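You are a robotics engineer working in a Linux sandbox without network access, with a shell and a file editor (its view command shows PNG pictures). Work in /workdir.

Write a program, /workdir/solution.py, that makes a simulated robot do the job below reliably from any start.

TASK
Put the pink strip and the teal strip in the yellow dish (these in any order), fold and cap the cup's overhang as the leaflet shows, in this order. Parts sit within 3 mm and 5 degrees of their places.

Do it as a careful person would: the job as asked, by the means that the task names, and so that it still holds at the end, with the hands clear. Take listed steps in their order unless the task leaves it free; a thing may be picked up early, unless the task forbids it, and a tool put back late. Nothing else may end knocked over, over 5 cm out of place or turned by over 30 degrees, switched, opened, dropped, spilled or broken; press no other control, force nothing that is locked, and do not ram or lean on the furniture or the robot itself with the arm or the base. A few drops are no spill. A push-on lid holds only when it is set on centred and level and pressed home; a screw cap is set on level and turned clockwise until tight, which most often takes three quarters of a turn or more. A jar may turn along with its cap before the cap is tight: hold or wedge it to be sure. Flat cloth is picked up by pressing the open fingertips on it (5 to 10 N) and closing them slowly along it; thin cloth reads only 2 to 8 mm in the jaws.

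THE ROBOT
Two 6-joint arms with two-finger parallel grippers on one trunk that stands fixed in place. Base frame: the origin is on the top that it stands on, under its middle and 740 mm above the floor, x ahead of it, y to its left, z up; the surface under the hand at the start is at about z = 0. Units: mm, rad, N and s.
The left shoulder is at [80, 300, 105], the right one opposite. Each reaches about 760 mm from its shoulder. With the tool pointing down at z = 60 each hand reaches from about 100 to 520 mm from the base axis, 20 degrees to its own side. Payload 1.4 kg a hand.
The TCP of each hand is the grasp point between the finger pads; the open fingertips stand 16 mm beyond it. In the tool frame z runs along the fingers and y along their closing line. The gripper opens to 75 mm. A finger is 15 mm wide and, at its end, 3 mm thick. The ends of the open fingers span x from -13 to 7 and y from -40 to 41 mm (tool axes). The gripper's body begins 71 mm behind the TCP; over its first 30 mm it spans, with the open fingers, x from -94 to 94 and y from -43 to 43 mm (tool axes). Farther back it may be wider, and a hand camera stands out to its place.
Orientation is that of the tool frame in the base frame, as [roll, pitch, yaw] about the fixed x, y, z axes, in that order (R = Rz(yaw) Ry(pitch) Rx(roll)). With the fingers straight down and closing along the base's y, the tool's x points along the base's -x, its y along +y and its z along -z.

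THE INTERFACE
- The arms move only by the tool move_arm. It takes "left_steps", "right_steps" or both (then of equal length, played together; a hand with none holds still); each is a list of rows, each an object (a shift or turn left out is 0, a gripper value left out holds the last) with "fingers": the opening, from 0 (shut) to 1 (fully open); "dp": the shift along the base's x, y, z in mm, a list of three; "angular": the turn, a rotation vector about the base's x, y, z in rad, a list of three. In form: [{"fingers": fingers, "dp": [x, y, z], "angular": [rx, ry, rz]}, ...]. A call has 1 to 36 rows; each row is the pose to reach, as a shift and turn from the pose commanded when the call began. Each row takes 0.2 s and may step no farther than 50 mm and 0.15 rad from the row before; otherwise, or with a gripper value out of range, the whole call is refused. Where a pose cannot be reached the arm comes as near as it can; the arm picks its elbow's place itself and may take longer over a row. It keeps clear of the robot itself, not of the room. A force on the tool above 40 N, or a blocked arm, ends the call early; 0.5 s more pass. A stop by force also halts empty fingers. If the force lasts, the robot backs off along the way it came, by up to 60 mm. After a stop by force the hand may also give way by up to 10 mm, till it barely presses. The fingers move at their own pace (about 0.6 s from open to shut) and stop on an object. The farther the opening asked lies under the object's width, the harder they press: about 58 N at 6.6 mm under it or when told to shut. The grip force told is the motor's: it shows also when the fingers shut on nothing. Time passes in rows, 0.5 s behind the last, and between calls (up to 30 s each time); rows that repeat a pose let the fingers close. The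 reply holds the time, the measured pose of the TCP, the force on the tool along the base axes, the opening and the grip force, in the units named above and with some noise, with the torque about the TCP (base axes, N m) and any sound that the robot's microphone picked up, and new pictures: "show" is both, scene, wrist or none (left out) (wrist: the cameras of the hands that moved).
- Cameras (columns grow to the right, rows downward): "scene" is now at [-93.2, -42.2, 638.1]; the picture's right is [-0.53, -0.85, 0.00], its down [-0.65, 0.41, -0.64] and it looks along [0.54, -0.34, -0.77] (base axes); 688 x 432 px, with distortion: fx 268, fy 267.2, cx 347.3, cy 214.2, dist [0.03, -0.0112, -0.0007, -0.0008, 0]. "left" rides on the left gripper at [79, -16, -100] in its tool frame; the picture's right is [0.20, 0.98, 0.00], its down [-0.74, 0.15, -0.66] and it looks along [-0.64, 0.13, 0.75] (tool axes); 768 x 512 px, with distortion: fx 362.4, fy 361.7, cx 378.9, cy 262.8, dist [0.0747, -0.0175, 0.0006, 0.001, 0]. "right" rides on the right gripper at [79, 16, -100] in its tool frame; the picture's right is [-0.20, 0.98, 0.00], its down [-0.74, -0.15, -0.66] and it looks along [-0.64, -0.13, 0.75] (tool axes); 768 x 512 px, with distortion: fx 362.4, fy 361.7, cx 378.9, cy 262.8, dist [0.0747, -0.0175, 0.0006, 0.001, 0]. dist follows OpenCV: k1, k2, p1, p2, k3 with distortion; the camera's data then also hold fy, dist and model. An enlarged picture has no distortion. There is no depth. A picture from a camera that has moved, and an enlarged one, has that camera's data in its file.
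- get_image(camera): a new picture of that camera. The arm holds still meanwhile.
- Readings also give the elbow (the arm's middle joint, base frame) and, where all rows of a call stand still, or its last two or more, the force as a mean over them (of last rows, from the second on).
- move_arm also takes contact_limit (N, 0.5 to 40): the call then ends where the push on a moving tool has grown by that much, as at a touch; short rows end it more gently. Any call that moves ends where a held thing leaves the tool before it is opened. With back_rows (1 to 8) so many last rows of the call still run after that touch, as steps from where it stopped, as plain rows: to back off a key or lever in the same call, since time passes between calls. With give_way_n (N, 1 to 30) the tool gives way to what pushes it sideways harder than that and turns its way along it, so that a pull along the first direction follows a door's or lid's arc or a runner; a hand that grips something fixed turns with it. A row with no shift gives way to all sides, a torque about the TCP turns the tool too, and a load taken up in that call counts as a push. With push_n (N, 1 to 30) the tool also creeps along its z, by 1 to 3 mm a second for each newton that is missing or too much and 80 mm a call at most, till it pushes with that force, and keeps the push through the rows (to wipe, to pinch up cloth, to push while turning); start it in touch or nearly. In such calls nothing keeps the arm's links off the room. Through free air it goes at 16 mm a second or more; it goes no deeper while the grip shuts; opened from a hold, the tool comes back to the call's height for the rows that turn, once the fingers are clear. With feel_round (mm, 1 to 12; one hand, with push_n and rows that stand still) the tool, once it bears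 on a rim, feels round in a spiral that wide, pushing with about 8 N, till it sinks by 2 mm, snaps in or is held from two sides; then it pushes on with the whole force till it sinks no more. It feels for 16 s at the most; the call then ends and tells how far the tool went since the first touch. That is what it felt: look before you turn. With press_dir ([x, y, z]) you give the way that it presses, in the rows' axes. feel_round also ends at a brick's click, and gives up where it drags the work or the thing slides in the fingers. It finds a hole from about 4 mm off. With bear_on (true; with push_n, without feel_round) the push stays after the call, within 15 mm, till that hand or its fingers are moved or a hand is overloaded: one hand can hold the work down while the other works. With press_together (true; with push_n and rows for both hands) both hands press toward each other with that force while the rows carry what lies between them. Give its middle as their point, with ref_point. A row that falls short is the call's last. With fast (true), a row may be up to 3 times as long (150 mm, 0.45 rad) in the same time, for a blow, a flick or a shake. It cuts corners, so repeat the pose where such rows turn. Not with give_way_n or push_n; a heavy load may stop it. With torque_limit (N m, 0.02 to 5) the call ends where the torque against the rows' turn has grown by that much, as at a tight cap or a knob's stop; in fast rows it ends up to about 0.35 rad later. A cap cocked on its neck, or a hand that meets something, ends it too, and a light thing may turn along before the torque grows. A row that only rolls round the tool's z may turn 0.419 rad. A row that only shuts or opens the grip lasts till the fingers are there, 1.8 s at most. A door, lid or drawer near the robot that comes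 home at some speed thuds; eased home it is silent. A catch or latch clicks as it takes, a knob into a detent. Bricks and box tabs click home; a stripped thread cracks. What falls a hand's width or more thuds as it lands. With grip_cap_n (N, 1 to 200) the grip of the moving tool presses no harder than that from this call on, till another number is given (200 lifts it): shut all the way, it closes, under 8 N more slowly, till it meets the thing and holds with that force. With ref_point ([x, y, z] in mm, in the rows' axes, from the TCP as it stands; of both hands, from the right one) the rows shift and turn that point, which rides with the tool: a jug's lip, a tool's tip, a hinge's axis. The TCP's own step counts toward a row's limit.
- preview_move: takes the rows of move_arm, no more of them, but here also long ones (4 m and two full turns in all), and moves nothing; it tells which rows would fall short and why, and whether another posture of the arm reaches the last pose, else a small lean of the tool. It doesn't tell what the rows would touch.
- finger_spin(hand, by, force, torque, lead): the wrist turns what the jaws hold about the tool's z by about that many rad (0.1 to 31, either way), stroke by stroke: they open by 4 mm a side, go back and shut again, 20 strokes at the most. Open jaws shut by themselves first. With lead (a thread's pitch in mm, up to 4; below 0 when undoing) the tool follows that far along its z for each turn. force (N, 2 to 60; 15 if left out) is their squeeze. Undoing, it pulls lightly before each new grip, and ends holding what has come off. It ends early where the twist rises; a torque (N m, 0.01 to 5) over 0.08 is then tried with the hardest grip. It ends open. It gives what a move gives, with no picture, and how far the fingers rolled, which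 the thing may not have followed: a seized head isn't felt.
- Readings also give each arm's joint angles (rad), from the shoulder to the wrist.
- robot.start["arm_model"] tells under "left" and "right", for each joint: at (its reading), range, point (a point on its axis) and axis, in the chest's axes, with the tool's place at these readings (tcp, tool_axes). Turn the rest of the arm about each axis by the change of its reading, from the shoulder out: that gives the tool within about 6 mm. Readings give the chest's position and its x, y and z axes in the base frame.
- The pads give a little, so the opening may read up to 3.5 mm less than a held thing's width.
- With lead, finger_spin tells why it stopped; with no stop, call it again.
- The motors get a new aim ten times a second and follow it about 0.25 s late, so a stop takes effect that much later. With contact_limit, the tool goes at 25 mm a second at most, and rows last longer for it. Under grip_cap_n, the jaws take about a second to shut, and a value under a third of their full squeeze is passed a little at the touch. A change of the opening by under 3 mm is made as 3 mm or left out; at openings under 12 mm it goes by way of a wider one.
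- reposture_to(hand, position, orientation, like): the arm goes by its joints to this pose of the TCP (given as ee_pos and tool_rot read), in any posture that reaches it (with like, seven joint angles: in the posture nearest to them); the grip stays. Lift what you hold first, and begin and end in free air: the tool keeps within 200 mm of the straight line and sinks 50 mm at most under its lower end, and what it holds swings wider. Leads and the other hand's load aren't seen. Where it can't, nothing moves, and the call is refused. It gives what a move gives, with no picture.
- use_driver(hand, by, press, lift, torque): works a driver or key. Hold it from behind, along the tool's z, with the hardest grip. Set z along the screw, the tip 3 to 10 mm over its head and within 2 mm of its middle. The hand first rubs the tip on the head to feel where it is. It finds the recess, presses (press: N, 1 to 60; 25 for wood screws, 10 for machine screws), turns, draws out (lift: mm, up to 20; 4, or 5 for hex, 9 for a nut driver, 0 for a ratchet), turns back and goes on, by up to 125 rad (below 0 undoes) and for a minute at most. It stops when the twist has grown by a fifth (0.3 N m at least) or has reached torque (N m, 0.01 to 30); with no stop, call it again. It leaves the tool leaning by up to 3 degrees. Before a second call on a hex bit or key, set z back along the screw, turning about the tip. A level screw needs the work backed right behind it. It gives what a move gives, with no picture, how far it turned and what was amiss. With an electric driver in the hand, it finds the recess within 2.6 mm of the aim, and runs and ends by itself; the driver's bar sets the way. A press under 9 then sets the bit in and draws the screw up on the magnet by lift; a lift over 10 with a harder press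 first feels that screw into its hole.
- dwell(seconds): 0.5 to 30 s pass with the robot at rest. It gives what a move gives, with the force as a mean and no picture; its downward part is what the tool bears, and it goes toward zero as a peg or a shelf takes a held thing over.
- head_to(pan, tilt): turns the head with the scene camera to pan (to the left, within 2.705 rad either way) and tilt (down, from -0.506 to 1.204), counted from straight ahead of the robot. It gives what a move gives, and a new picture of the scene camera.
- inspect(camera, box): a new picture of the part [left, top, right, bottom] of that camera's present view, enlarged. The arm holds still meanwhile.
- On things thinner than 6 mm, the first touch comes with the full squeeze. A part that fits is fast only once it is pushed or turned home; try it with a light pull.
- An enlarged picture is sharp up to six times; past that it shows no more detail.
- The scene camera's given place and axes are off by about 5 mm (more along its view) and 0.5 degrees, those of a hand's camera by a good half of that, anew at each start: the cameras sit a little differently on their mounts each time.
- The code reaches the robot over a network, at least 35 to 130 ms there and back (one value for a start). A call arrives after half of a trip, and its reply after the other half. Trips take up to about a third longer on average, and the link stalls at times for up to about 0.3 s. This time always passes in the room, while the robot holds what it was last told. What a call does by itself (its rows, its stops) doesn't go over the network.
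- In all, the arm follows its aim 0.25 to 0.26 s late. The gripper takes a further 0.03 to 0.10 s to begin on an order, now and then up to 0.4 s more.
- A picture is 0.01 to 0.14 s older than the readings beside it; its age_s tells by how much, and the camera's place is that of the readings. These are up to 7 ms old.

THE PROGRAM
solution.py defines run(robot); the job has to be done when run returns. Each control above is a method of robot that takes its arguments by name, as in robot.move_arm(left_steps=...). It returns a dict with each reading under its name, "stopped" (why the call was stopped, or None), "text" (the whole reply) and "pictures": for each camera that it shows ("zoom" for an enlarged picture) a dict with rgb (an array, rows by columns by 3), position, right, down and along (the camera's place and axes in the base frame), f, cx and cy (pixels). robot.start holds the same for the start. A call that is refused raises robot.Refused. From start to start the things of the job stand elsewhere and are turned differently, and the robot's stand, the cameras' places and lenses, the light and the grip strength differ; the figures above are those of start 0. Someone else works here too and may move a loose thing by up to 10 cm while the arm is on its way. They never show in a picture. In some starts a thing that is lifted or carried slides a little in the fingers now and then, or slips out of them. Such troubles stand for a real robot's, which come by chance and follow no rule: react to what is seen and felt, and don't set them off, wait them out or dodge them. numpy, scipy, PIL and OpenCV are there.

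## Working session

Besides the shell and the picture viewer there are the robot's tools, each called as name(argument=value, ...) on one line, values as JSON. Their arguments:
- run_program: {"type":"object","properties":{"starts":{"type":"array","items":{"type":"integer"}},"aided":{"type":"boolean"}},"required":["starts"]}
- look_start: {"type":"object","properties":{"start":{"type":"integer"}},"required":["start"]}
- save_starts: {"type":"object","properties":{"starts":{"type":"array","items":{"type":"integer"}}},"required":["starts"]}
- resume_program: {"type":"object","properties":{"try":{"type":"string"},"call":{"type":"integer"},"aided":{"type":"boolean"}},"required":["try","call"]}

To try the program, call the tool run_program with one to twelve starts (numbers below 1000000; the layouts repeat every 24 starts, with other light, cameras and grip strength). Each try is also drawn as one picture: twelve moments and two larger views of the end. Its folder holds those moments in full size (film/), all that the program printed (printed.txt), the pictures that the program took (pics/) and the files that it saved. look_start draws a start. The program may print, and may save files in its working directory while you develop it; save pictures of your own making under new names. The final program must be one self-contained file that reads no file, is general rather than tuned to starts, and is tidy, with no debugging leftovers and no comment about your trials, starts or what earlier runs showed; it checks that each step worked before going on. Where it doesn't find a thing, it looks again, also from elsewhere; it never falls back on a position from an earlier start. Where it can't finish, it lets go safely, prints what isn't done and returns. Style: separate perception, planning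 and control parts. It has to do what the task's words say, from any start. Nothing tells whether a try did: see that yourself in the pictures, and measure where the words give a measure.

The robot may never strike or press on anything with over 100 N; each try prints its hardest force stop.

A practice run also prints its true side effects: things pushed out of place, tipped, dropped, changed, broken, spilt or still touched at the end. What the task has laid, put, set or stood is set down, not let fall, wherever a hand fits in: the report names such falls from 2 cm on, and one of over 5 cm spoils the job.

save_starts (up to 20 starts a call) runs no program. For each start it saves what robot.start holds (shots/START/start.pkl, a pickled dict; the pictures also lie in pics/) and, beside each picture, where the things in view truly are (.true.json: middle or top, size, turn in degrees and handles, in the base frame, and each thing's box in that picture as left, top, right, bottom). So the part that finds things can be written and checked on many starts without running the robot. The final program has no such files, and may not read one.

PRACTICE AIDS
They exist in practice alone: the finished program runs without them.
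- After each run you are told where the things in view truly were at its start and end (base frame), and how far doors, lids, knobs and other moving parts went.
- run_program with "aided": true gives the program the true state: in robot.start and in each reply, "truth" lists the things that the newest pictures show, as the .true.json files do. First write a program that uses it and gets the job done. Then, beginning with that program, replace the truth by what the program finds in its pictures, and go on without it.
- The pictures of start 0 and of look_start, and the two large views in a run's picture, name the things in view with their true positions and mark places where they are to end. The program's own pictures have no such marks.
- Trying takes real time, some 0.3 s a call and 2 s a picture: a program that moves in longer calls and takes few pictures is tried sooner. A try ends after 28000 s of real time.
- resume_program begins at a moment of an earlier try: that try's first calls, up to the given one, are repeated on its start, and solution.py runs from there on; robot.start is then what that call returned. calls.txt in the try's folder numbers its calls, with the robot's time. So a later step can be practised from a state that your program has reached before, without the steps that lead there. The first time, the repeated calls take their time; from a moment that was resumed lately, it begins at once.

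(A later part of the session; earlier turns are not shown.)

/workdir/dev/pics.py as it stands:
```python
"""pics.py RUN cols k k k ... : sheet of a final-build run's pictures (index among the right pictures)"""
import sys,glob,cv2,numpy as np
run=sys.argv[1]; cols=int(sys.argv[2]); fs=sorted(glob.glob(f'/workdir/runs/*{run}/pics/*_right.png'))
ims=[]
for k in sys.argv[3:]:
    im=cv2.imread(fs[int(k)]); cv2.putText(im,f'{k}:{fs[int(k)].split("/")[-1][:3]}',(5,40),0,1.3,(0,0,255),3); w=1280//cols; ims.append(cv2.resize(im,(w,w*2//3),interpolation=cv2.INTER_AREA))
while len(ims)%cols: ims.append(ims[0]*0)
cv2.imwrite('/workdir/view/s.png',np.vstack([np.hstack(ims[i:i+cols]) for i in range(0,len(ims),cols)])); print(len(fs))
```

run_program(starts=[33604,673413,548334,735229,745344,289505,127000,787522,824996,176319,784742,575274])

```text
start 33604: the program ran to its end; ended at 413 s after 166 calls; force stops 0; side effects: none; picture: runs/075_start33604/film.png
truly, at the start (base frame, mm): pink strip middle [262.0, -187.0, 84.0], turned 0.0 degrees; dish top [748.0, -136.0, 12.0], turned 5.0 degrees; teal strip middle [266.0, -155.0, 82.0], turned -167.0 degrees; purple cup peg middle [507.0, -92.0, 91.0], turned 6.0 degrees; slim cup middle [258.0, -174.0, 50.0], turned -84.0 degrees; gold foot cap middle [734.0, -290.0, 14.0], turned -45.0 degrees; sixth vinyl tab middle [348.0, -188.0, 60.0], turned to -4.0 degrees (shut 90.0, open 0.0); fifth vinyl tab middle [346.0, -174.0, 73.0], turned to -4.0 degrees (shut 90.0, open 0.0); fourth vinyl tab middle [344.0, -155.0, 73.0], turned to -4.0 degrees (shut 90.0, open 0.0); eighth vinyl tab middle [346.0, -174.0, 27.0], turned to -4.0 degrees (shut 90.0, open 0.0); first vinyl tab middle [344.0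, -155.0, 27.0], turned to -4.0 degrees (shut 90.0, open 0.0); second vinyl tab middle [343.0, -142.0, 41.0], turned to -4.0 degrees (shut 90.0, open 0.0); leaflet middle [447.0, 119.0, 133.0], turned -3.0 degrees; wooden cup rest middle [263.0, -174.0, 23.0], turned 6.0 degrees; small pine board middle [753.0, -182.0, 4.0], turned 5.0 degrees; yellow dish middle [748.0, -136.0, 23.0], turned 5.0 degrees
truly, at the end (base frame, mm): pink strip middle [736.0, -133.0, 23.0], turned -37.0 degrees; dish top [748.0, -136.0, 12.0], turned 5.0 degrees; teal strip middle [720.0, -143.0, 24.0], turned 54.0 degrees; purple cup peg middle [507.0, -92.0, 91.0], turned 6.0 degrees; slim cup middle [507.0, -92.0, 113.0], turned -64.0 degrees; gold foot cap middle [507.0, -91.0, 196.0], turned -22.0 degrees; leaflet middle [447.0, 119.0, 133.0], turned -3.0 degrees; wooden cup rest middle [263.0, -174.0, 23.0], turned 6.0 degrees
truly, parts that move: sixth vinyl tab turns from 90 (shut) to 0 (open) degrees: -4 at the start, -4 to 90 on the way, 90 at the end; fifth vinyl tab turns from 90 (shut) to 0 (open) degrees: -4 at the start, -4 to 90 on the way, 90 at the end; fourth vinyl tab turns from 90 (shut) to 0 (open) degrees: -4 at the start, -4 to 90 on the way, 90 at the end; eighth vinyl tab turns from 90 (shut) to 0 (open) degrees: -4 at the start, -4 to 90 on the way, 90 at the end; first vinyl tab turns from 90 (shut) to 0 (open) degrees: -4 at the start, -4 to 90 on the way, 90 at the end; second vinyl tab turns from 90 (shut) to 0 (open) degrees: -4 at the start, -4 to 90 on the way, 90 at the end; third vinyl tab turns from 90 (shut) to 0 (open) degrees: -4 at the start, -4 to 90 on the way, 90 at the end; seventh vinyl tab turns from 90 (shut) to 0 (open) degrees: -4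 at the start, -4 to 90 on the way, 90 at the end

start 673413: the program ran to its end; ended at 364 s after 150 calls; force stops 0; side effects: none; picture: runs/075_start673413/film.png
truly, at the start (base frame, mm): pink strip middle [258.0, -209.0, 84.0], turned -44.0 degrees; dish top [788.0, -142.0, 12.0], turned -28.0 degrees; purple cup peg middle [518.0, -70.0, 91.0], turned -21.0 degrees; slim cup middle [264.0, -197.0, 50.0], turned -127.0 degrees; gold foot cap middle [684.0, -246.0, 14.0], turned 158.0 degrees; fourth vinyl tab middle [340.0, -242.0, 73.0], turned to -4.0 degrees (shut 90.0, open 0.0); fifth vinyl tab middle [328.0, -257.0, 73.0], turned to -4.0 degrees (shut 90.0, open 0.0); third vinyl tab middle [348.0, -231.0, 60.0], turned to -4.0 degrees (shut 90.0, open 0.0); sixth vinyl tab middle [320.0, -268.0, 60.0], turned to -4.0 degrees (shut 90.0, open 0.0); second vinyl tab middle [348.0, -231.0, 41.0], turned to -4.0 degrees (shut 90.0, open 0.0); leaflet middle [480.0, 143.0, 133.0], turned 5.0 degrees; wooden cup rest middle [268.0, -200.0, 23.0], turned -37.0 degrees; small pine board middle [766.0, -183.0, 4.0], turned -28.0 degrees; yellow dish middle [788.0, -142.0, 23.0], turned -28.0 degrees
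truly, at the end (base frame, mm): pink strip middle [759.0, -179.0, 15.0], turned -31.0 degrees; dish top [788.0, -142.0, 12.0], turned -28.0 degrees; teal strip middle [759.0, -126.0, 26.0], turned 104.0 degrees; purple cup peg middle [518.0, -70.0, 91.0], turned -21.0 degrees; slim cup middle [518.0, -70.0, 113.0], turned -63.0 degrees; gold foot cap middle [518.0, -70.0, 195.0], turned 179.0 degrees; leaflet middle [480.0, 143.0, 133.0], turned 5.0 degrees; wooden cup rest middle [268.0, -201.0, 23.0], turned -37.0 degrees
truly, parts that move: fourth vinyl tab turns from 90 (shut) to 0 (open) degrees: -4 at the start, -5.7 to 90 on the way, 90 at the end; fifth vinyl tab turns from 90 (shut) to 0 (open) degrees: -4 at the start, -4 to 90 on the way, 90 at the end; third vinyl tab turns from 90 (shut) to 0 (open) degrees: -4 at the start, -4 to 90 on the way, 90 at the end; sixth vinyl tab turns from 90 (shut) to 0 (open) degrees: -4 at the start, -4 to 90 on the way, 90 at the end; second vinyl tab turns from 90 (shut) to 0 (open) degrees: -4 at the start, -4 to 90 on the way, 90 at the end; seventh vinyl tab turns from 90 (shut) to 0 (open) degrees: -4 at the start, -4 to 90 on the way, 90 at the end; first vinyl tab turns from 90 (shut) to 0 (open) degrees: -4 at the start, -4 to 90 on the way, 90 at the end; eighth vinyl tab turns from 90 (shut) to 0 (open) degrees: -4 at the start, -4 to 90 on the way, 90 at the end

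start 548334: the program ran to its end; ended at 362 s after 159 calls; force stops 0; side effects: none; picture: runs/075_start548334/film.png
truly, at the start (base frame, mm): pink strip middle [226.0, -161.0, 84.0], turned -17.0 degrees; dish top [700.0, -131.0, 12.0], turned 4.0 degrees; teal strip middle [239.0, -132.0, 82.0], turned 176.0 degrees; purple cup peg middle [490.0, -149.0, 91.0], turned -178.0 degrees; slim cup middle [226.0, -148.0, 50.0], turned -101.0 degrees; gold foot cap middle [640.0, -290.0, 14.0], turned -32.0 degrees; sixth vinyl tab middle [308.0, -187.0, 60.0], turned to -4.0 degrees (shut 90.0, open 0.0); fifth vinyl tab middle [310.0, -174.0, 73.0], turned to -4.0 degrees (shut 90.0, open 0.0); fourth vinyl tab middle [314.0, -155.0, 73.0], turned to -4.0 degrees (shut 90.0, open 0.0); eighth vinyl tab middle [310.0, -174.0, 27.0], turned to -4.0 degrees (shut 90.0, open 0.0); first vinyl tab middle [314.0, -155.0, 27.0], turned to -4.0 degrees (shut 90.0, open 0.0); wooden cup rest middle [231.0, -149.0, 23.0], turned -11.0 degrees; leaflet middle [537.0, 171.0, 133.0], turned -19.0 degrees; small pine board middle [703.0, -176.0, 4.0], turned 4.0 degrees; yellow dish middle [700.0, -131.0, 23.0], turned 4.0 degrees
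truly, at the end (base frame, mm): pink strip middle [707.0, -132.0, 15.0], turned -28.0 degrees; dish top [700.0, -131.0, 12.0], turned 4.0 degrees; teal strip middle [692.0, -132.0, 26.0], turned 41.0 degrees; purple cup peg middle [490.0, -149.0, 91.0], turned -178.0 degrees; slim cup middle [490.0, -149.0, 113.0], turned -70.0 degrees; gold foot cap middle [490.0, -149.0, 195.0], turned -12.0 degrees; leaflet middle [537.0, 171.0, 133.0], turned -19.0 degrees; wooden cup rest middle [231.0, -149.0, 23.0], turned -11.0 degrees
truly, parts that move: sixth vinyl tab turns from 90 (shut) to 0 (open) degrees: -4 at the start, -4 to 90 on the way, 90 at the end; fifth vinyl tab turns from 90 (shut) to 0 (open) degrees: -4 at the start, -4 to 90 on the way, 90 at the end; fourth vinyl tab turns from 90 (shut) to 0 (open) degrees: -4 at the start, -4 to 90 on the way, 90 at the end; eighth vinyl tab turns from 90 (shut) to 0 (open) degrees: -4 at the start, -4 to 90 on the way, 90 at the end; first vinyl tab turns from 90 (shut) to 0 (open) degrees: -4 at the start, -4 to 90 on the way, 90 at the end; third vinyl tab turns from 90 (shut) to 0 (open) degrees: -4 at the start, -4 to 90 on the way, 90 at the end; seventh vinyl tab turns from 90 (shut) to 0 (open) degrees: -4 at the start, -4 to 90 on the way, 90 at the end; second vinyl tab turns from 90 (shut) to 0 (open) degrees: -4 at the start, -4 to 90 on the way, 90 at the end

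start 735229: the program ran to its end; ended at 395 s after 161 calls; force stops 0; side effects: none; picture: runs/075_start735229/film.png
truly, at the start (base frame, mm): pink strip middle [249.0, -161.0, 84.0], turned -13.0 degrees; dish top [722.0, -145.0, 12.0], turned -4.0 degrees; teal strip middle [260.0, -131.0, 82.0], turned -180.0 degrees; purple cup peg middle [488.0, -66.0, 91.0], turned 22.0 degrees; slim cup middle [248.0, -148.0, 50.0], turned -96.0 degrees; gold foot cap middle [764.0, -277.0, 14.0], turned 22.0 degrees; fifth vinyl tab middle [334.0, -167.0, 73.0], turned to -4.0 degrees (shut 90.0, open 0.0); fourth vinyl tab middle [336.0, -147.0, 73.0], turned to -4.0 degrees (shut 90.0, open 0.0); eighth vinyl tab middle [334.0, -167.0, 27.0], turned to -4.0 degrees (shut 90.0, open 0.0); first vinyl tab middle [336.0, -147.0, 27.0], turned to -4.0 degrees (shut 90.0, open 0.0); wooden cup rest middle [253.0, -148.0, 23.0], turned -6.0 degrees; leaflet middle [585.0, 150.0, 133.0], turned -4.0 degrees; small pine board middle [719.0, -191.0, 4.0], turned -4.0 degrees; yellow dish middle [722.0, -145.0, 23.0], turned -4.0 degrees
truly, at the end (base frame, mm): pink strip middle [718.0, -154.0, 15.0], turned -45.0 degrees; dish top [722.0, -145.0, 12.0], turned -4.0 degrees; teal strip middle [696.0, -139.0, 25.0], turned 126.0 degrees; purple cup peg middle [488.0, -66.0, 91.0], turned 22.0 degrees; slim cup middle [488.0, -66.0, 113.0], turned -64.0 degrees; gold foot cap middle [488.0, -66.0, 195.0], turned 49.0 degrees; leaflet middle [585.0, 150.0, 133.0], turned -4.0 degrees; wooden cup rest middle [253.0, -149.0, 23.0], turned -6.0 degrees
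truly, parts that move: fifth vinyl tab turns from 90 (shut) to 0 (open) degrees: -4 at the start, -4 to 90 on the way, 90 at the end; fourth vinyl tab turns from 90 (shut) to 0 (open) degrees: -4 at the start, -4 to 90 on the way, 90 at the end; eighth vinyl tab turns from 90 (shut) to 0 (open) degrees: -4 at the start, -4 to 90 on the way, 89.9 at the end; first vinyl tab turns from 90 (shut) to 0 (open) degrees: -4 at the start, -4 to 90 on the way, 90 at the end; sixth vinyl tab turns from 90 (shut) to 0 (open) degrees: -4 at the start, -4 to 90 on the way, 90 at the end; third vinyl tab turns from 90 (shut) to 0 (open) degrees: -4 at the start, -4 to 90 on the way, 90 at the end; seventh vinyl tab turns from 90 (shut) to 0 (open) degrees: -4 at the start, -4 to 90 on the way, 90 at the end; second vinyl tab turns from 90 (shut) to 0 (open) degrees: -4 at the start, -4 to 90 on the way, 90 at the end

start 745344: the program ran to its end; ended at 352 s after 153 calls; force stops 0; side effects: none; picture: runs/075_start745344/film.png
truly, at the start (base frame, mm): pink strip middle [234.0, -199.0, 84.0], turned -21.0 degrees; dish top [731.0, -146.0, 12.0], turned -2.0 degrees; teal strip middle [250.0, -170.0, 82.0], turned 173.0 degrees; purple cup peg middle [489.0, -107.0, 91.0], turned 68.0 degrees; slim cup middle [235.0, -185.0, 50.0], turned -104.0 degrees; gold foot cap middle [670.0, -292.0, 14.0], turned 56.0 degrees; fifth vinyl tab middle [318.0, -216.0, 73.0], turned to -4.0 degrees (shut 90.0, open 0.0); fourth vinyl tab middle [323.0, -198.0, 73.0], turned to -4.0 degrees (shut 90.0, open 0.0); leaflet middle [484.0, 127.0, 133.0], turned 11.0 degrees; wooden cup rest middle [240.0, -187.0, 23.0], turned -14.0 degrees; small pine board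 middle [729.0, -192.0, 4.0], turned -2.0 degrees; yellow dish middle [731.0, -146.0, 23.0], turned -2.0 degrees
truly, at the end (base frame, mm): pink strip middle [733.0, -151.0, 15.0], turned -36.0 degrees; dish top [731.0, -146.0, 12.0], turned -2.0 degrees; teal strip middle [706.0, -142.0, 25.0], turned 129.0 degrees; purple cup peg middle [489.0, -107.0, 91.0], turned 68.0 degrees; slim cup middle [490.0, -107.0, 113.0], turned -68.0 degrees; gold foot cap middle [490.0, -107.0, 195.0], turned 80.0 degrees; leaflet middle [484.0, 127.0, 133.0], turned 11.0 degrees; wooden cup rest middle [240.0, -187.0, 23.0], turned -14.0 degrees
truly, parts that move: fifth vinyl tab turns from 90 (shut) to 0 (open) degrees: -4 at the start, -4 to 90 on the way, 89.4 at the end; fourth vinyl tab turns from 90 (shut) to 0 (open) degrees: -4 at the start, -4 to 90 on the way, 89.8 at the end; third vinyl tab turns from 90 (shut) to 0 (open) degrees: -4 at the start, -4 to 90 on the way, 90 at the end; sixth vinyl tab turns from 90 (shut) to 0 (open) degrees: -4 at the start, -4 to 90 on the way, 90 at the end; seventh vinyl tab turns from 90 (shut) to 0 (open) degrees: -4 at the start, -4 to 90 on the way, 90 at the end; eighth vinyl tab turns from 90 (shut) to 0 (open) degrees: -4 at the start, -4 to 90 on the way, 90 at the end; second vinyl tab turns from 90 (shut) to 0 (open) degrees: -4 at the start, -4 to 90 on the way, 90 at the end; first vinyl tab turns from 90 (shut) to 0 (open) degrees: -4 at the start, -4 to 90 on the way, 90 at the end

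start 289505: the program ran to its end; ended at 456 s after 181 calls; force stops 0; side effects: none; picture: runs/075_start289505/film.png
truly, at the start (base frame, mm): pink strip middle [214.0, -159.0, 84.0], turned -33.0 degrees; dish top [686.0, -109.0, 12.0], turned 1.0 degrees; teal strip middle [234.0, -135.0, 82.0], turned 161.0 degrees; purple cup peg middle [478.0, -127.0, 91.0], turned -56.0 degrees; slim cup middle [217.0, -146.0, 50.0], turned -116.0 degrees; gold foot cap middle [780.0, -254.0, 13.0], turned 178.0 degrees; fifth vinyl tab middle [292.0, -193.0, 73.0], turned to -4.0 degrees (shut 90.0, open 0.0); fourth vinyl tab middle [300.0, -176.0, 73.0], turned to -4.0 degrees (shut 90.0, open 0.0); leaflet middle [464.0, 115.0, 133.0], turned -2.0 degrees; wooden cup rest middle [222.0, -149.0, 23.0], turned -26.0 degrees; small pine board middle [687.0, -155.0, 4.0], turned 1.0 degrees; yellow dish middle [686.0, -109.0, 23.0], turned 1.0 degrees
truly, at the end (base frame, mm): dish top [686.0, -109.0, 12.0], turned 1.0 degrees; teal strip middle [679.0, -110.0, 25.0], turned 46.0 degrees; purple cup peg middle [478.0, -127.0, 91.0], turned -56.0 degrees; slim cup middle [478.0, -127.0, 113.0], turned -66.0 degrees; gold foot cap middle [478.0, -127.0, 195.0], turned -109.0 degrees; leaflet middle [464.0, 115.0, 133.0], turned -2.0 degrees; wooden cup rest middle [222.0, -149.0, 23.0], turned -26.0 degrees
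truly, parts that move: fifth vinyl tab turns from 90 (shut) to 0 (open) degrees: -4 at the start, -4 to 90 on the way, 90 at the end; fourth vinyl tab turns from 90 (shut) to 0 (open) degrees: -4 at the start, -4 to 90 on the way, 90 at the end; third vinyl tab turns from 90 (shut) to 0 (open) degrees: -4 at the start, -4 to 90 on the way, 90 at the end; sixth vinyl tab turns from 90 (shut) to 0 (open) degrees: -4 at the start, -4 to 90 on the way, 90 at the end; seventh vinyl tab turns from 90 (shut) to 0 (open) degrees: -4 at the start, -4 to 90 on the way, 90 at the end; eighth vinyl tab turns from 90 (shut) to 0 (open) degrees: -4 at the start, -4 to 90 on the way, 90 at the end; second vinyl tab turns from 90 (shut) to 0 (open) degrees: -4 at the start, -4 to 90 on the way, 90 at the end; first vinyl tab turns from 90 (shut) to 0 (open) degrees: -4 at the start, -4 to 90 on the way, 90 at the end

start 127000: the program ran to its end; ended at 397 s after 168 calls; force stops 0; side effects: none; picture: runs/075_start127000/film.png
truly, at the start (base frame, mm): pink strip middle [232.0, -188.0, 84.0], turned -3.0 degrees; dish top [697.0, -123.0, 12.0], turned -9.0 degrees; teal strip middle [237.0, -156.0, 82.0], turned -169.0 degrees; purple cup peg middle [470.0, -139.0, 91.0], turned 24.0 degrees; slim cup middle [228.0, -175.0, 50.0], turned -86.0 degrees; gold foot cap middle [755.0, -263.0, 14.0], turned -9.0 degrees; fifth vinyl tab middle [317.0, -178.0, 73.0], turned to -4.0 degrees (shut 90.0, open 0.0); fourth vinyl tab middle [315.0, -159.0, 73.0], turned to -4.0 degrees (shut 90.0, open 0.0); leaflet middle [428.0, 138.0, 133.0], turned 10.0 degrees; wooden cup rest middle [234.0, -175.0, 23.0], turned 4.0 degrees; small pine board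 middle [690.0, -168.0, 4.0], turned -9.0 degrees; yellow dish middle [697.0, -123.0, 23.0], turned -9.0 degrees
truly, at the end (base frame, mm): pink strip middle [705.0, -103.0, 15.0], turned -13.0 degrees; dish top [697.0, -123.0, 12.0], turned -9.0 degrees; teal strip middle [678.0, -114.0, 25.0], turned 134.0 degrees; purple cup peg middle [470.0, -139.0, 91.0], turned 24.0 degrees; slim cup middle [471.0, -138.0, 113.0], turned -67.0 degrees; gold foot cap middle [471.0, -138.0, 196.0], turned 11.0 degrees; leaflet middle [428.0, 138.0, 133.0], turned 10.0 degrees; wooden cup rest middle [234.0, -175.0, 23.0], turned 4.0 degrees
truly, parts that move: fifth vinyl tab turns from 90 (shut) to 0 (open) degrees: -4 at the start, -4 to 90 on the way, 90 at the end; fourth vinyl tab turns from 90 (shut) to 0 (open) degrees: -4 at the start, -4 to 90 on the way, 90 at the end; sixth vinyl tab turns from 90 (shut) to 0 (open) degrees: -4 at the start, -4 to 90 on the way, 90 at the end; third vinyl tab turns from 90 (shut) to 0 (open) degrees: -4 at the start, -4 to 90 on the way, 90 at the end; seventh vinyl tab turns from 90 (shut) to 0 (open) degrees: -4 at the start, -4 to 90 on the way, 90 at the end; second vinyl tab turns from 90 (shut) to 0 (open) degrees: -4 at the start, -4 to 90 on the way, 90 at the end; eighth vinyl tab turns from 90 (shut) to 0 (open) degrees: -4 at the start, -4 to 90 on the way, 90 at the end; first vinyl tab turns from 90 (shut) to 0 (open) degrees: -4 at the start, -4 to 90 on the way, 90 at the end

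start 787522: the program ran to its end; ended at 346 s after 149 calls; force stops 0; side effects: none; picture: runs/075_start787522/film.png
truly, at the start (base frame, mm): pink strip middle [191.0, -161.0, 84.0], turned -15.0 degrees; teal strip middle [203.0, -132.0, 82.0], turned 178.0 degrees; purple cup peg middle [428.0, -164.0, 91.0], turned -148.0 degrees; slim cup middle [190.0, -148.0, 50.0], turned -98.0 degrees; gold foot cap middle [616.0, -254.0, 14.0], turned 37.0 degrees; leaflet middle [391.0, 138.0, 133.0], turned 8.0 degrees; sixth vinyl tab middle [274.0, -184.0, 60.0], turned to -4.0 degrees (shut 90.0, open 0.0); fifth vinyl tab middle [276.0, -170.0, 73.0], turned to -4.0 degrees (shut 90.0, open 0.0); seventh vinyl tab middle [274.0, -184.0, 41.0], turned to -4.0 degrees (shut 90.0, open 0.0); wooden cup rest middle [196.0, -149.0, 23.0], turned -8.0 degrees; small pine board middle [661.0, -155.0, 4.0], turned 8.0 degrees; yellow dish middle [655.0, -109.0, 23.0], turned 8.0 degrees
truly, at the end (base frame, mm): pink strip middle [659.0, -96.0, 15.0], turned -4.0 degrees; dish top [655.0, -109.0, 12.0], turned 8.0 degrees; teal strip middle [640.0, -113.0, 25.0], turned 42.0 degrees; purple cup peg middle [428.0, -164.0, 91.0], turned -148.0 degrees; slim cup middle [428.0, -163.0, 113.0], turned -70.0 degrees; gold foot cap middle [428.0, -163.0, 195.0], turned 53.0 degrees; leaflet middle [391.0, 138.0, 133.0], turned 8.0 degrees; wooden cup rest middle [196.0, -149.0, 23.0], turned -8.0 degrees
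truly, parts that move: sixth vinyl tab turns from 90 (shut) to 0 (open) degrees: -4 at the start, -4 to 90 on the way, 90 at the end; fifth vinyl tab turns from 90 (shut) to 0 (open) degrees: -4 at the start, -4 to 90 on the way, 90 at the end; seventh vinyl tab turns from 90 (shut) to 0 (open) degrees: -4 at the start, -4 to 90 on the way, 90 at the end; fourth vinyl tab turns from 90 (shut) to 0 (open) degrees: -4 at the start, -4 to 90 on the way, 90 at the end; third vinyl tab turns from 90 (shut) to 0 (open) degrees: -4 at the start, -4 to 90 on the way, 90 at the end; eighth vinyl tab turns from 90 (shut) to 0 (open) degrees: -4 at the start, -4 to 90 on the way, 90 at the end; second vinyl tab turns from 90 (shut) to 0 (open) degrees: -4 at the start, -4 to 90 on the way, 90 at the end; first vinyl tab turns from 90 (shut) to 0 (open) degrees: -4 at the start, -4 to 90 on the way, 90 at the end

start 824996: the program ran to its end; ended at 402 s after 166 calls; force stops 0; side effects: none; picture: runs/075_start824996/film.png
truly, at the start (base frame, mm): pink strip middle [266.0, -182.0, 84.0], turned 15.0 degrees; dish top [788.0, -146.0, 12.0], turned -11.0 degrees; teal strip middle [262.0, -150.0, 82.0], turned -152.0 degrees; purple cup peg middle [523.0, -107.0, 91.0], turned 67.0 degrees; slim cup middle [259.0, -171.0, 50.0], turned -68.0 degrees; gold foot cap middle [816.0, -275.0, 14.0], turned 150.0 degrees; fifth vinyl tab middle [345.0, -147.0, 73.0], turned to -4.0 degrees (shut 90.0, open 0.0); fourth vinyl tab middle [337.0, -129.0, 73.0], turned to -4.0 degrees (shut 90.0, open 0.0); third vinyl tab middle [333.0, -117.0, 60.0], turned to -4.0 degrees (shut 90.0, open 0.0); wooden cup rest middle [264.0, -169.0, 23.0], turned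 22.0 degrees; leaflet middle [461.0, 144.0, 133.0], turned -10.0 degrees; small pine board middle [779.0, -191.0, 4.0], turned -11.0 degrees; yellow dish middle [788.0, -146.0, 23.0], turned -11.0 degrees
truly, at the end (base frame, mm): pink strip middle [768.0, -161.0, 15.0], turned -44.0 degrees; dish top [788.0, -146.0, 12.0], turned -11.0 degrees; teal strip middle [761.0, -146.0, 20.0], turned -61.0 degrees; purple cup peg middle [523.0, -107.0, 91.0], turned 67.0 degrees; slim cup middle [523.0, -107.0, 113.0], turned -65.0 degrees; gold foot cap middle [523.0, -107.0, 195.0], turned 167.0 degrees; leaflet middle [461.0, 144.0, 133.0], turned -10.0 degrees; wooden cup rest middle [264.0, -169.0, 23.0], turned 21.0 degrees
truly, parts that move: fifth vinyl tab turns from 90 (shut) to 0 (open) degrees: -4 at the start, -4 to 90 on the way, 90 at the end; fourth vinyl tab turns from 90 (shut) to 0 (open) degrees: -4 at the start, -4 to 90 on the way, 90 at the end; third vinyl tab turns from 90 (shut) to 0 (open) degrees: -4 at the start, -4 to 90 on the way, 90 at the end; sixth vinyl tab turns from 90 (shut) to 0 (open) degrees: -4 at the start, -4 to 90 on the way, 90 at the end; seventh vinyl tab turns from 90 (shut) to 0 (open) degrees: -4 at the start, -4 to 90 on the way, 90 at the end; second vinyl tab turns from 90 (shut) to 0 (open) degrees: -4 at the start, -4 to 90 on the way, 90 at the end; first vinyl tab turns from 90 (shut) to 0 (open) degrees: -4 at the start, -4 to 90 on the way, 90 at the end; eighth vinyl tab turns from 90 (shut) to 0 (open) degrees: -4 at the start, -4 to 90 on the way, 90 at the end

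start 176319: the program ran to its end; ended at 385 s after 155 calls; force stops 0; side effects: none; picture: runs/075_start176319/film.png
truly, at the start (base frame, mm): pink strip middle [250.0, -209.0, 84.0], turned -42.0 degrees; dish top [730.0, -114.0, 12.0], turned -10.0 degrees; teal strip middle [275.0, -188.0, 82.0], turned 151.0 degrees; purple cup peg middle [481.0, -155.0, 91.0], turned -150.0 degrees; slim cup middle [256.0, -197.0, 50.0], turned -125.0 degrees; gold foot cap middle [633.0, -270.0, 13.0], turned 82.0 degrees; fifth vinyl tab middle [322.0, -256.0, 73.0], turned to -4.0 degrees (shut 90.0, open 0.0); third vinyl tab middle [341.0, -229.0, 60.0], turned to -4.0 degrees (shut 90.0, open 0.0); sixth vinyl tab middle [314.0, -267.0, 60.0], turned to -4.0 degrees (shut 90.0, open 0.0); second vinyl tab middle [341.0, -229.0, 41.0], turned to -4.0 degrees (shut 90.0, open 0.0); seventh vinyl tab middle [314.0, -267.0, 41.0], turned to -4.0 degrees (shut 90.0, open 0.0); first vinyl tab middle [333.0, -240.0, 27.0], turned to -4.0 degrees (shut 90.0, open 0.0); leaflet middle [428.0, 162.0, 133.0], turned 10.0 degrees; wooden cup rest middle [260.0, -200.0, 23.0], turned -35.0 degrees; small pine board middle [722.0, -160.0, 4.0], turned -10.0 degrees; yellow dish middle [730.0, -114.0, 23.0], turned -10.0 degrees
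truly, at the end (base frame, mm): pink strip middle [726.0, -118.0, 15.0], turned -50.0 degrees; dish top [730.0, -114.0, 12.0], turned -10.0 degrees; teal strip middle [713.0, -109.0, 25.0], turned 125.0 degrees; purple cup peg middle [481.0, -155.0, 91.0], turned -150.0 degrees; slim cup middle [481.0, -155.0, 113.0], turned -71.0 degrees; gold foot cap middle [481.0, -155.0, 195.0], turned 76.0 degrees; leaflet middle [428.0, 162.0, 133.0], turned 10.0 degrees; wooden cup rest middle [260.0, -200.0, 23.0], turned -35.0 degrees
truly, parts that move: fifth vinyl tab turns from 90 (shut) to 0 (open) degrees: -4 at the start, -4 to 90 on the way, 90 at the end; third vinyl tab turns from 90 (shut) to 0 (open) degrees: -4 at the start, -4 to 90 on the way, 90 at the end; sixth vinyl tab turns from 90 (shut) to 0 (open) degrees: -4 at the start, -4 to 90 on the way, 90 at the end; second vinyl tab turns from 90 (shut) to 0 (open) degrees: -4 at the start, -4 to 90 on the way, 90 at the end; seventh vinyl tab turns from 90 (shut) to 0 (open) degrees: -4 at the start, -4 to 90 on the way, 90 at the end; first vinyl tab turns from 90 (shut) to 0 (open) degrees: -4 at the start, -4 to 90 on the way, 90 at the end; fourth vinyl tab turns from 90 (shut) to 0 (open) degrees: -4 at the start, -4 to 90 on the way, 90 at the end; eighth vinyl tab turns from 90 (shut) to 0 (open) degrees: -4 at the start, -4 to 90 on the way, 90 at the end

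start 784742: the program ran to its end; ended at 365 s after 151 calls; force stops 0; side effects: none; picture: runs/075_start784742/film.png
truly, at the start (base frame, mm): pink strip middle [206.0, -190.0, 84.0], turned -19.0 degrees; dish top [750.0, -134.0, 12.0], turned -22.0 degrees; teal strip middle [220.0, -162.0, 82.0], turned 175.0 degrees; purple cup peg middle [470.0, -142.0, 91.0], turned -60.0 degrees; slim cup middle [206.0, -177.0, 50.0], turned -102.0 degrees; gold foot cap middle [650.0, -227.0, 14.0], turned -7.0 degrees; fifth vinyl tab middle [290.0, -205.0, 73.0], turned to -4.0 degrees (shut 90.0, open 0.0); fourth vinyl tab middle [294.0, -186.0, 73.0], turned to -4.0 degrees (shut 90.0, open 0.0); eighth vinyl tab middle [290.0, -205.0, 27.0], turned to -4.0 degrees (shut 90.0, open 0.0); first vinyl tab middle [294.0, -186.0, 27.0], turned to -4.0 degrees (shut 90.0, open 0.0); leaflet middle [508.0, 162.0, 133.0], turned 8.0 degrees; wooden cup rest middle [211.0, -178.0, 23.0], turned -12.0 degrees; small pine board middle [733.0, -176.0, 4.0], turned -22.0 degrees; yellow dish middle [750.0, -134.0, 23.0], turned -22.0 degrees
truly, at the end (base frame, mm): pink strip middle [737.0, -178.0, 15.0], turned -30.0 degrees; dish top [750.0, -134.0, 12.0], turned -22.0 degrees; teal strip middle [742.0, -114.0, 15.0], turned 116.0 degrees; purple cup peg middle [470.0, -142.0, 91.0], turned -60.0 degrees; slim cup middle [470.0, -142.0, 113.0], turned -70.0 degrees; gold foot cap middle [470.0, -142.0, 195.0], turned 9.0 degrees; leaflet middle [508.0, 162.0, 133.0], turned 8.0 degrees; wooden cup rest middle [212.0, -178.0, 23.0], turned -12.0 degrees
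truly, parts that move: fifth vinyl tab turns from 90 (shut) to 0 (open) degrees: -4 at the start, -4 to 90 on the way, 89.8 at the end; fourth vinyl tab turns from 90 (shut) to 0 (open) degrees: -4 at the start, -4 to 90 on the way, 90 at the end; eighth vinyl tab turns from 90 (shut) to 0 (open) degrees: -4 at the start, -4 to 90 on the way, 90 at the end; first vinyl tab turns from 90 (shut) to 0 (open) degrees: -4 at the start, -4 to 90 on the way, 90 at the end; third vinyl tab turns from 90 (shut) to 0 (open) degrees: -4 at the start, -4 to 90 on the way, 90 at the end; sixth vinyl tab turns from 90 (shut) to 0 (open) degrees: -4 at the start, -4 to 90 on the way, 90 at the end; seventh vinyl tab turns from 90 (shut) to 0 (open) degrees: -4 at the start, -4 to 90 on the way, 90 at the end; second vinyl tab turns from 90 (shut) to 0 (open) degrees: -4 at the start, -4 to 90 on the way, 90 at the end

start 575274: the program ran to its end; ended at 363 s after 151 calls; force stops 0; side effects: none; picture: runs/075_start575274/film.png
truly, at the start (base frame, mm): pink strip middle [240.0, -224.0, 84.0], turned -15.0 degrees; dish top [660.0, -110.0, 12.0], turned 98.0 degrees; teal strip middle [252.0, -194.0, 82.0], turned 178.0 degrees; purple cup peg middle [474.0, -175.0, 91.0], turned -46.0 degrees; slim cup middle [239.0, -210.0, 50.0], turned -98.0 degrees; gold foot cap middle [606.0, -292.0, 11.0], turned 98.0 degrees; fifth vinyl tab middle [324.0, -233.0, 73.0], turned to -4.0 degrees (shut 90.0, open 0.0); fourth vinyl tab middle [327.0, -214.0, 73.0], turned to -4.0 degrees (shut 90.0, open 0.0); wooden cup rest middle [244.0, -211.0, 23.0], turned -8.0 degrees; leaflet middle [535.0, 121.0, 133.0], turned 1.0 degrees; yellow dish middle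 [660.0, -110.0, 23.0], turned 98.0 degrees; small pine board middle [690.0, -162.0, 4.0], turned 0.0 degrees
truly, at the end (base frame, mm): pink strip middle [661.0, -126.0, 15.0], turned -57.0 degrees; dish top [660.0, -110.0, 12.0], turned 98.0 degrees; teal strip middle [641.0, -116.0, 26.0], turned 82.0 degrees; purple cup peg middle [474.0, -175.0, 91.0], turned -46.0 degrees; slim cup middle [474.0, -175.0, 113.0], turned -74.0 degrees; gold foot cap middle [474.0, -175.0, 195.0], turned 84.0 degrees; leaflet middle [535.0, 121.0, 133.0], turned 1.0 degrees; wooden cup rest middle [244.0, -212.0, 23.0], turned -8.0 degrees; yellow dish middle [660.0, -110.0, 23.0], turned 98.0 degrees
truly, parts that move: fifth vinyl tab turns from 90 (shut) to 0 (open) degrees: -4 at the start, -4 to 90 on the way, 90 at the end; fourth vinyl tab turns from 90 (shut) to 0 (open) degrees: -4 at the start, -4 to 90 on the way, 90 at the end; third vinyl tab turns from 90 (shut) to 0 (open) degrees: -4 at the start, -4 to 90 on the way, 90 at the end; sixth vinyl tab turns from 90 (shut) to 0 (open) degrees: -4 at the start, -4 to 90 on the way, 90 at the end; seventh vinyl tab turns from 90 (shut) to 0 (open) degrees: -4 at the start, -4 to 90 on the way, 90 at the end; second vinyl tab turns from 90 (shut) to 0 (open) degrees: -4 at the start, -4 to 90 on the way, 90 at the end; first vinyl tab turns from 90 (shut) to 0 (open) degrees: -4 at the start, -4 to 90 on the way, 90 at the end; eighth vinyl tab turns from 90 (shut) to 0 (open) degrees: -4 at the start, -4 to 90 on the way, 90 at the end
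```

```bash
cd /workdir && for d in runs/075_*; do echo -n "$(cat $d/printed.txt | wc -c) "; done; echo; cmp solution.py exp/solution_073.py && echo "same file"; python dev/pics.py 075_start289505 4 25 26 27 28 29 30 31 32 && cp view/s.png view/s1.png && python dev/pics.py 075_start784742 4 14 25 26 45 && python - <<'E'
import cv2,numpy as np
cv2.imwrite('/workdir/view/s.png',np.vstack([cv2.imread('/workdir/view/s1.png'),cv2.imread('/workdir/view/s.png')]))
E
```

```text
0 0 0 0 0 0 0 0 0 0 0 0 
same file
65
57
```

View /workdir/view/s.png

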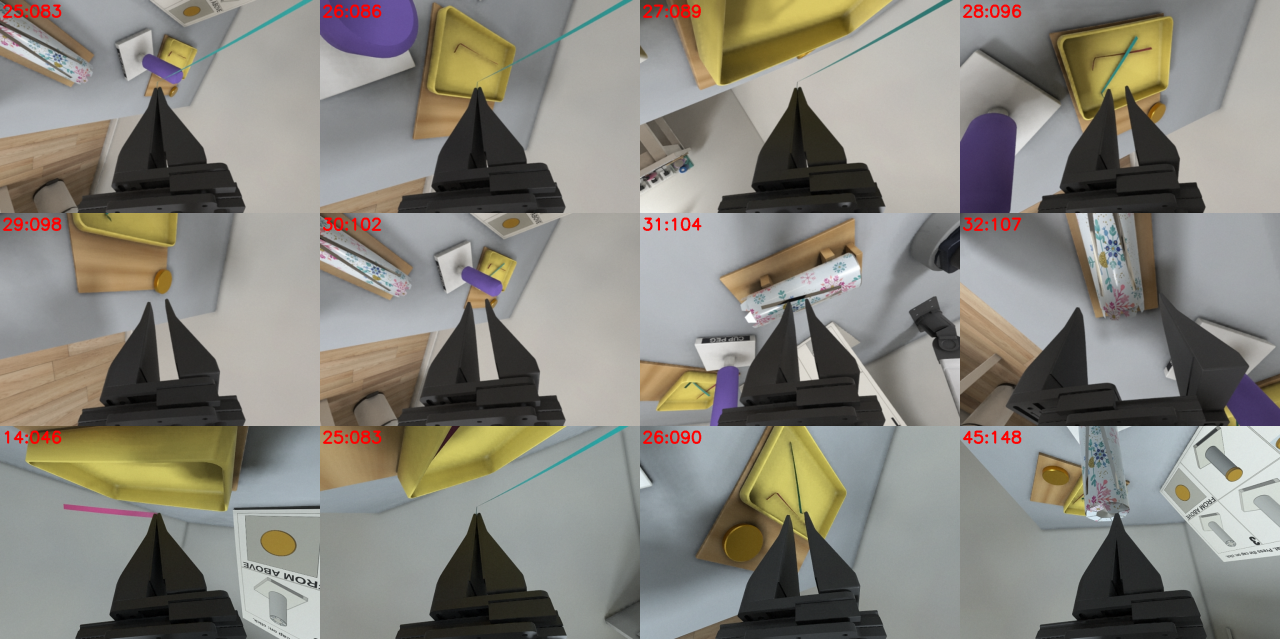

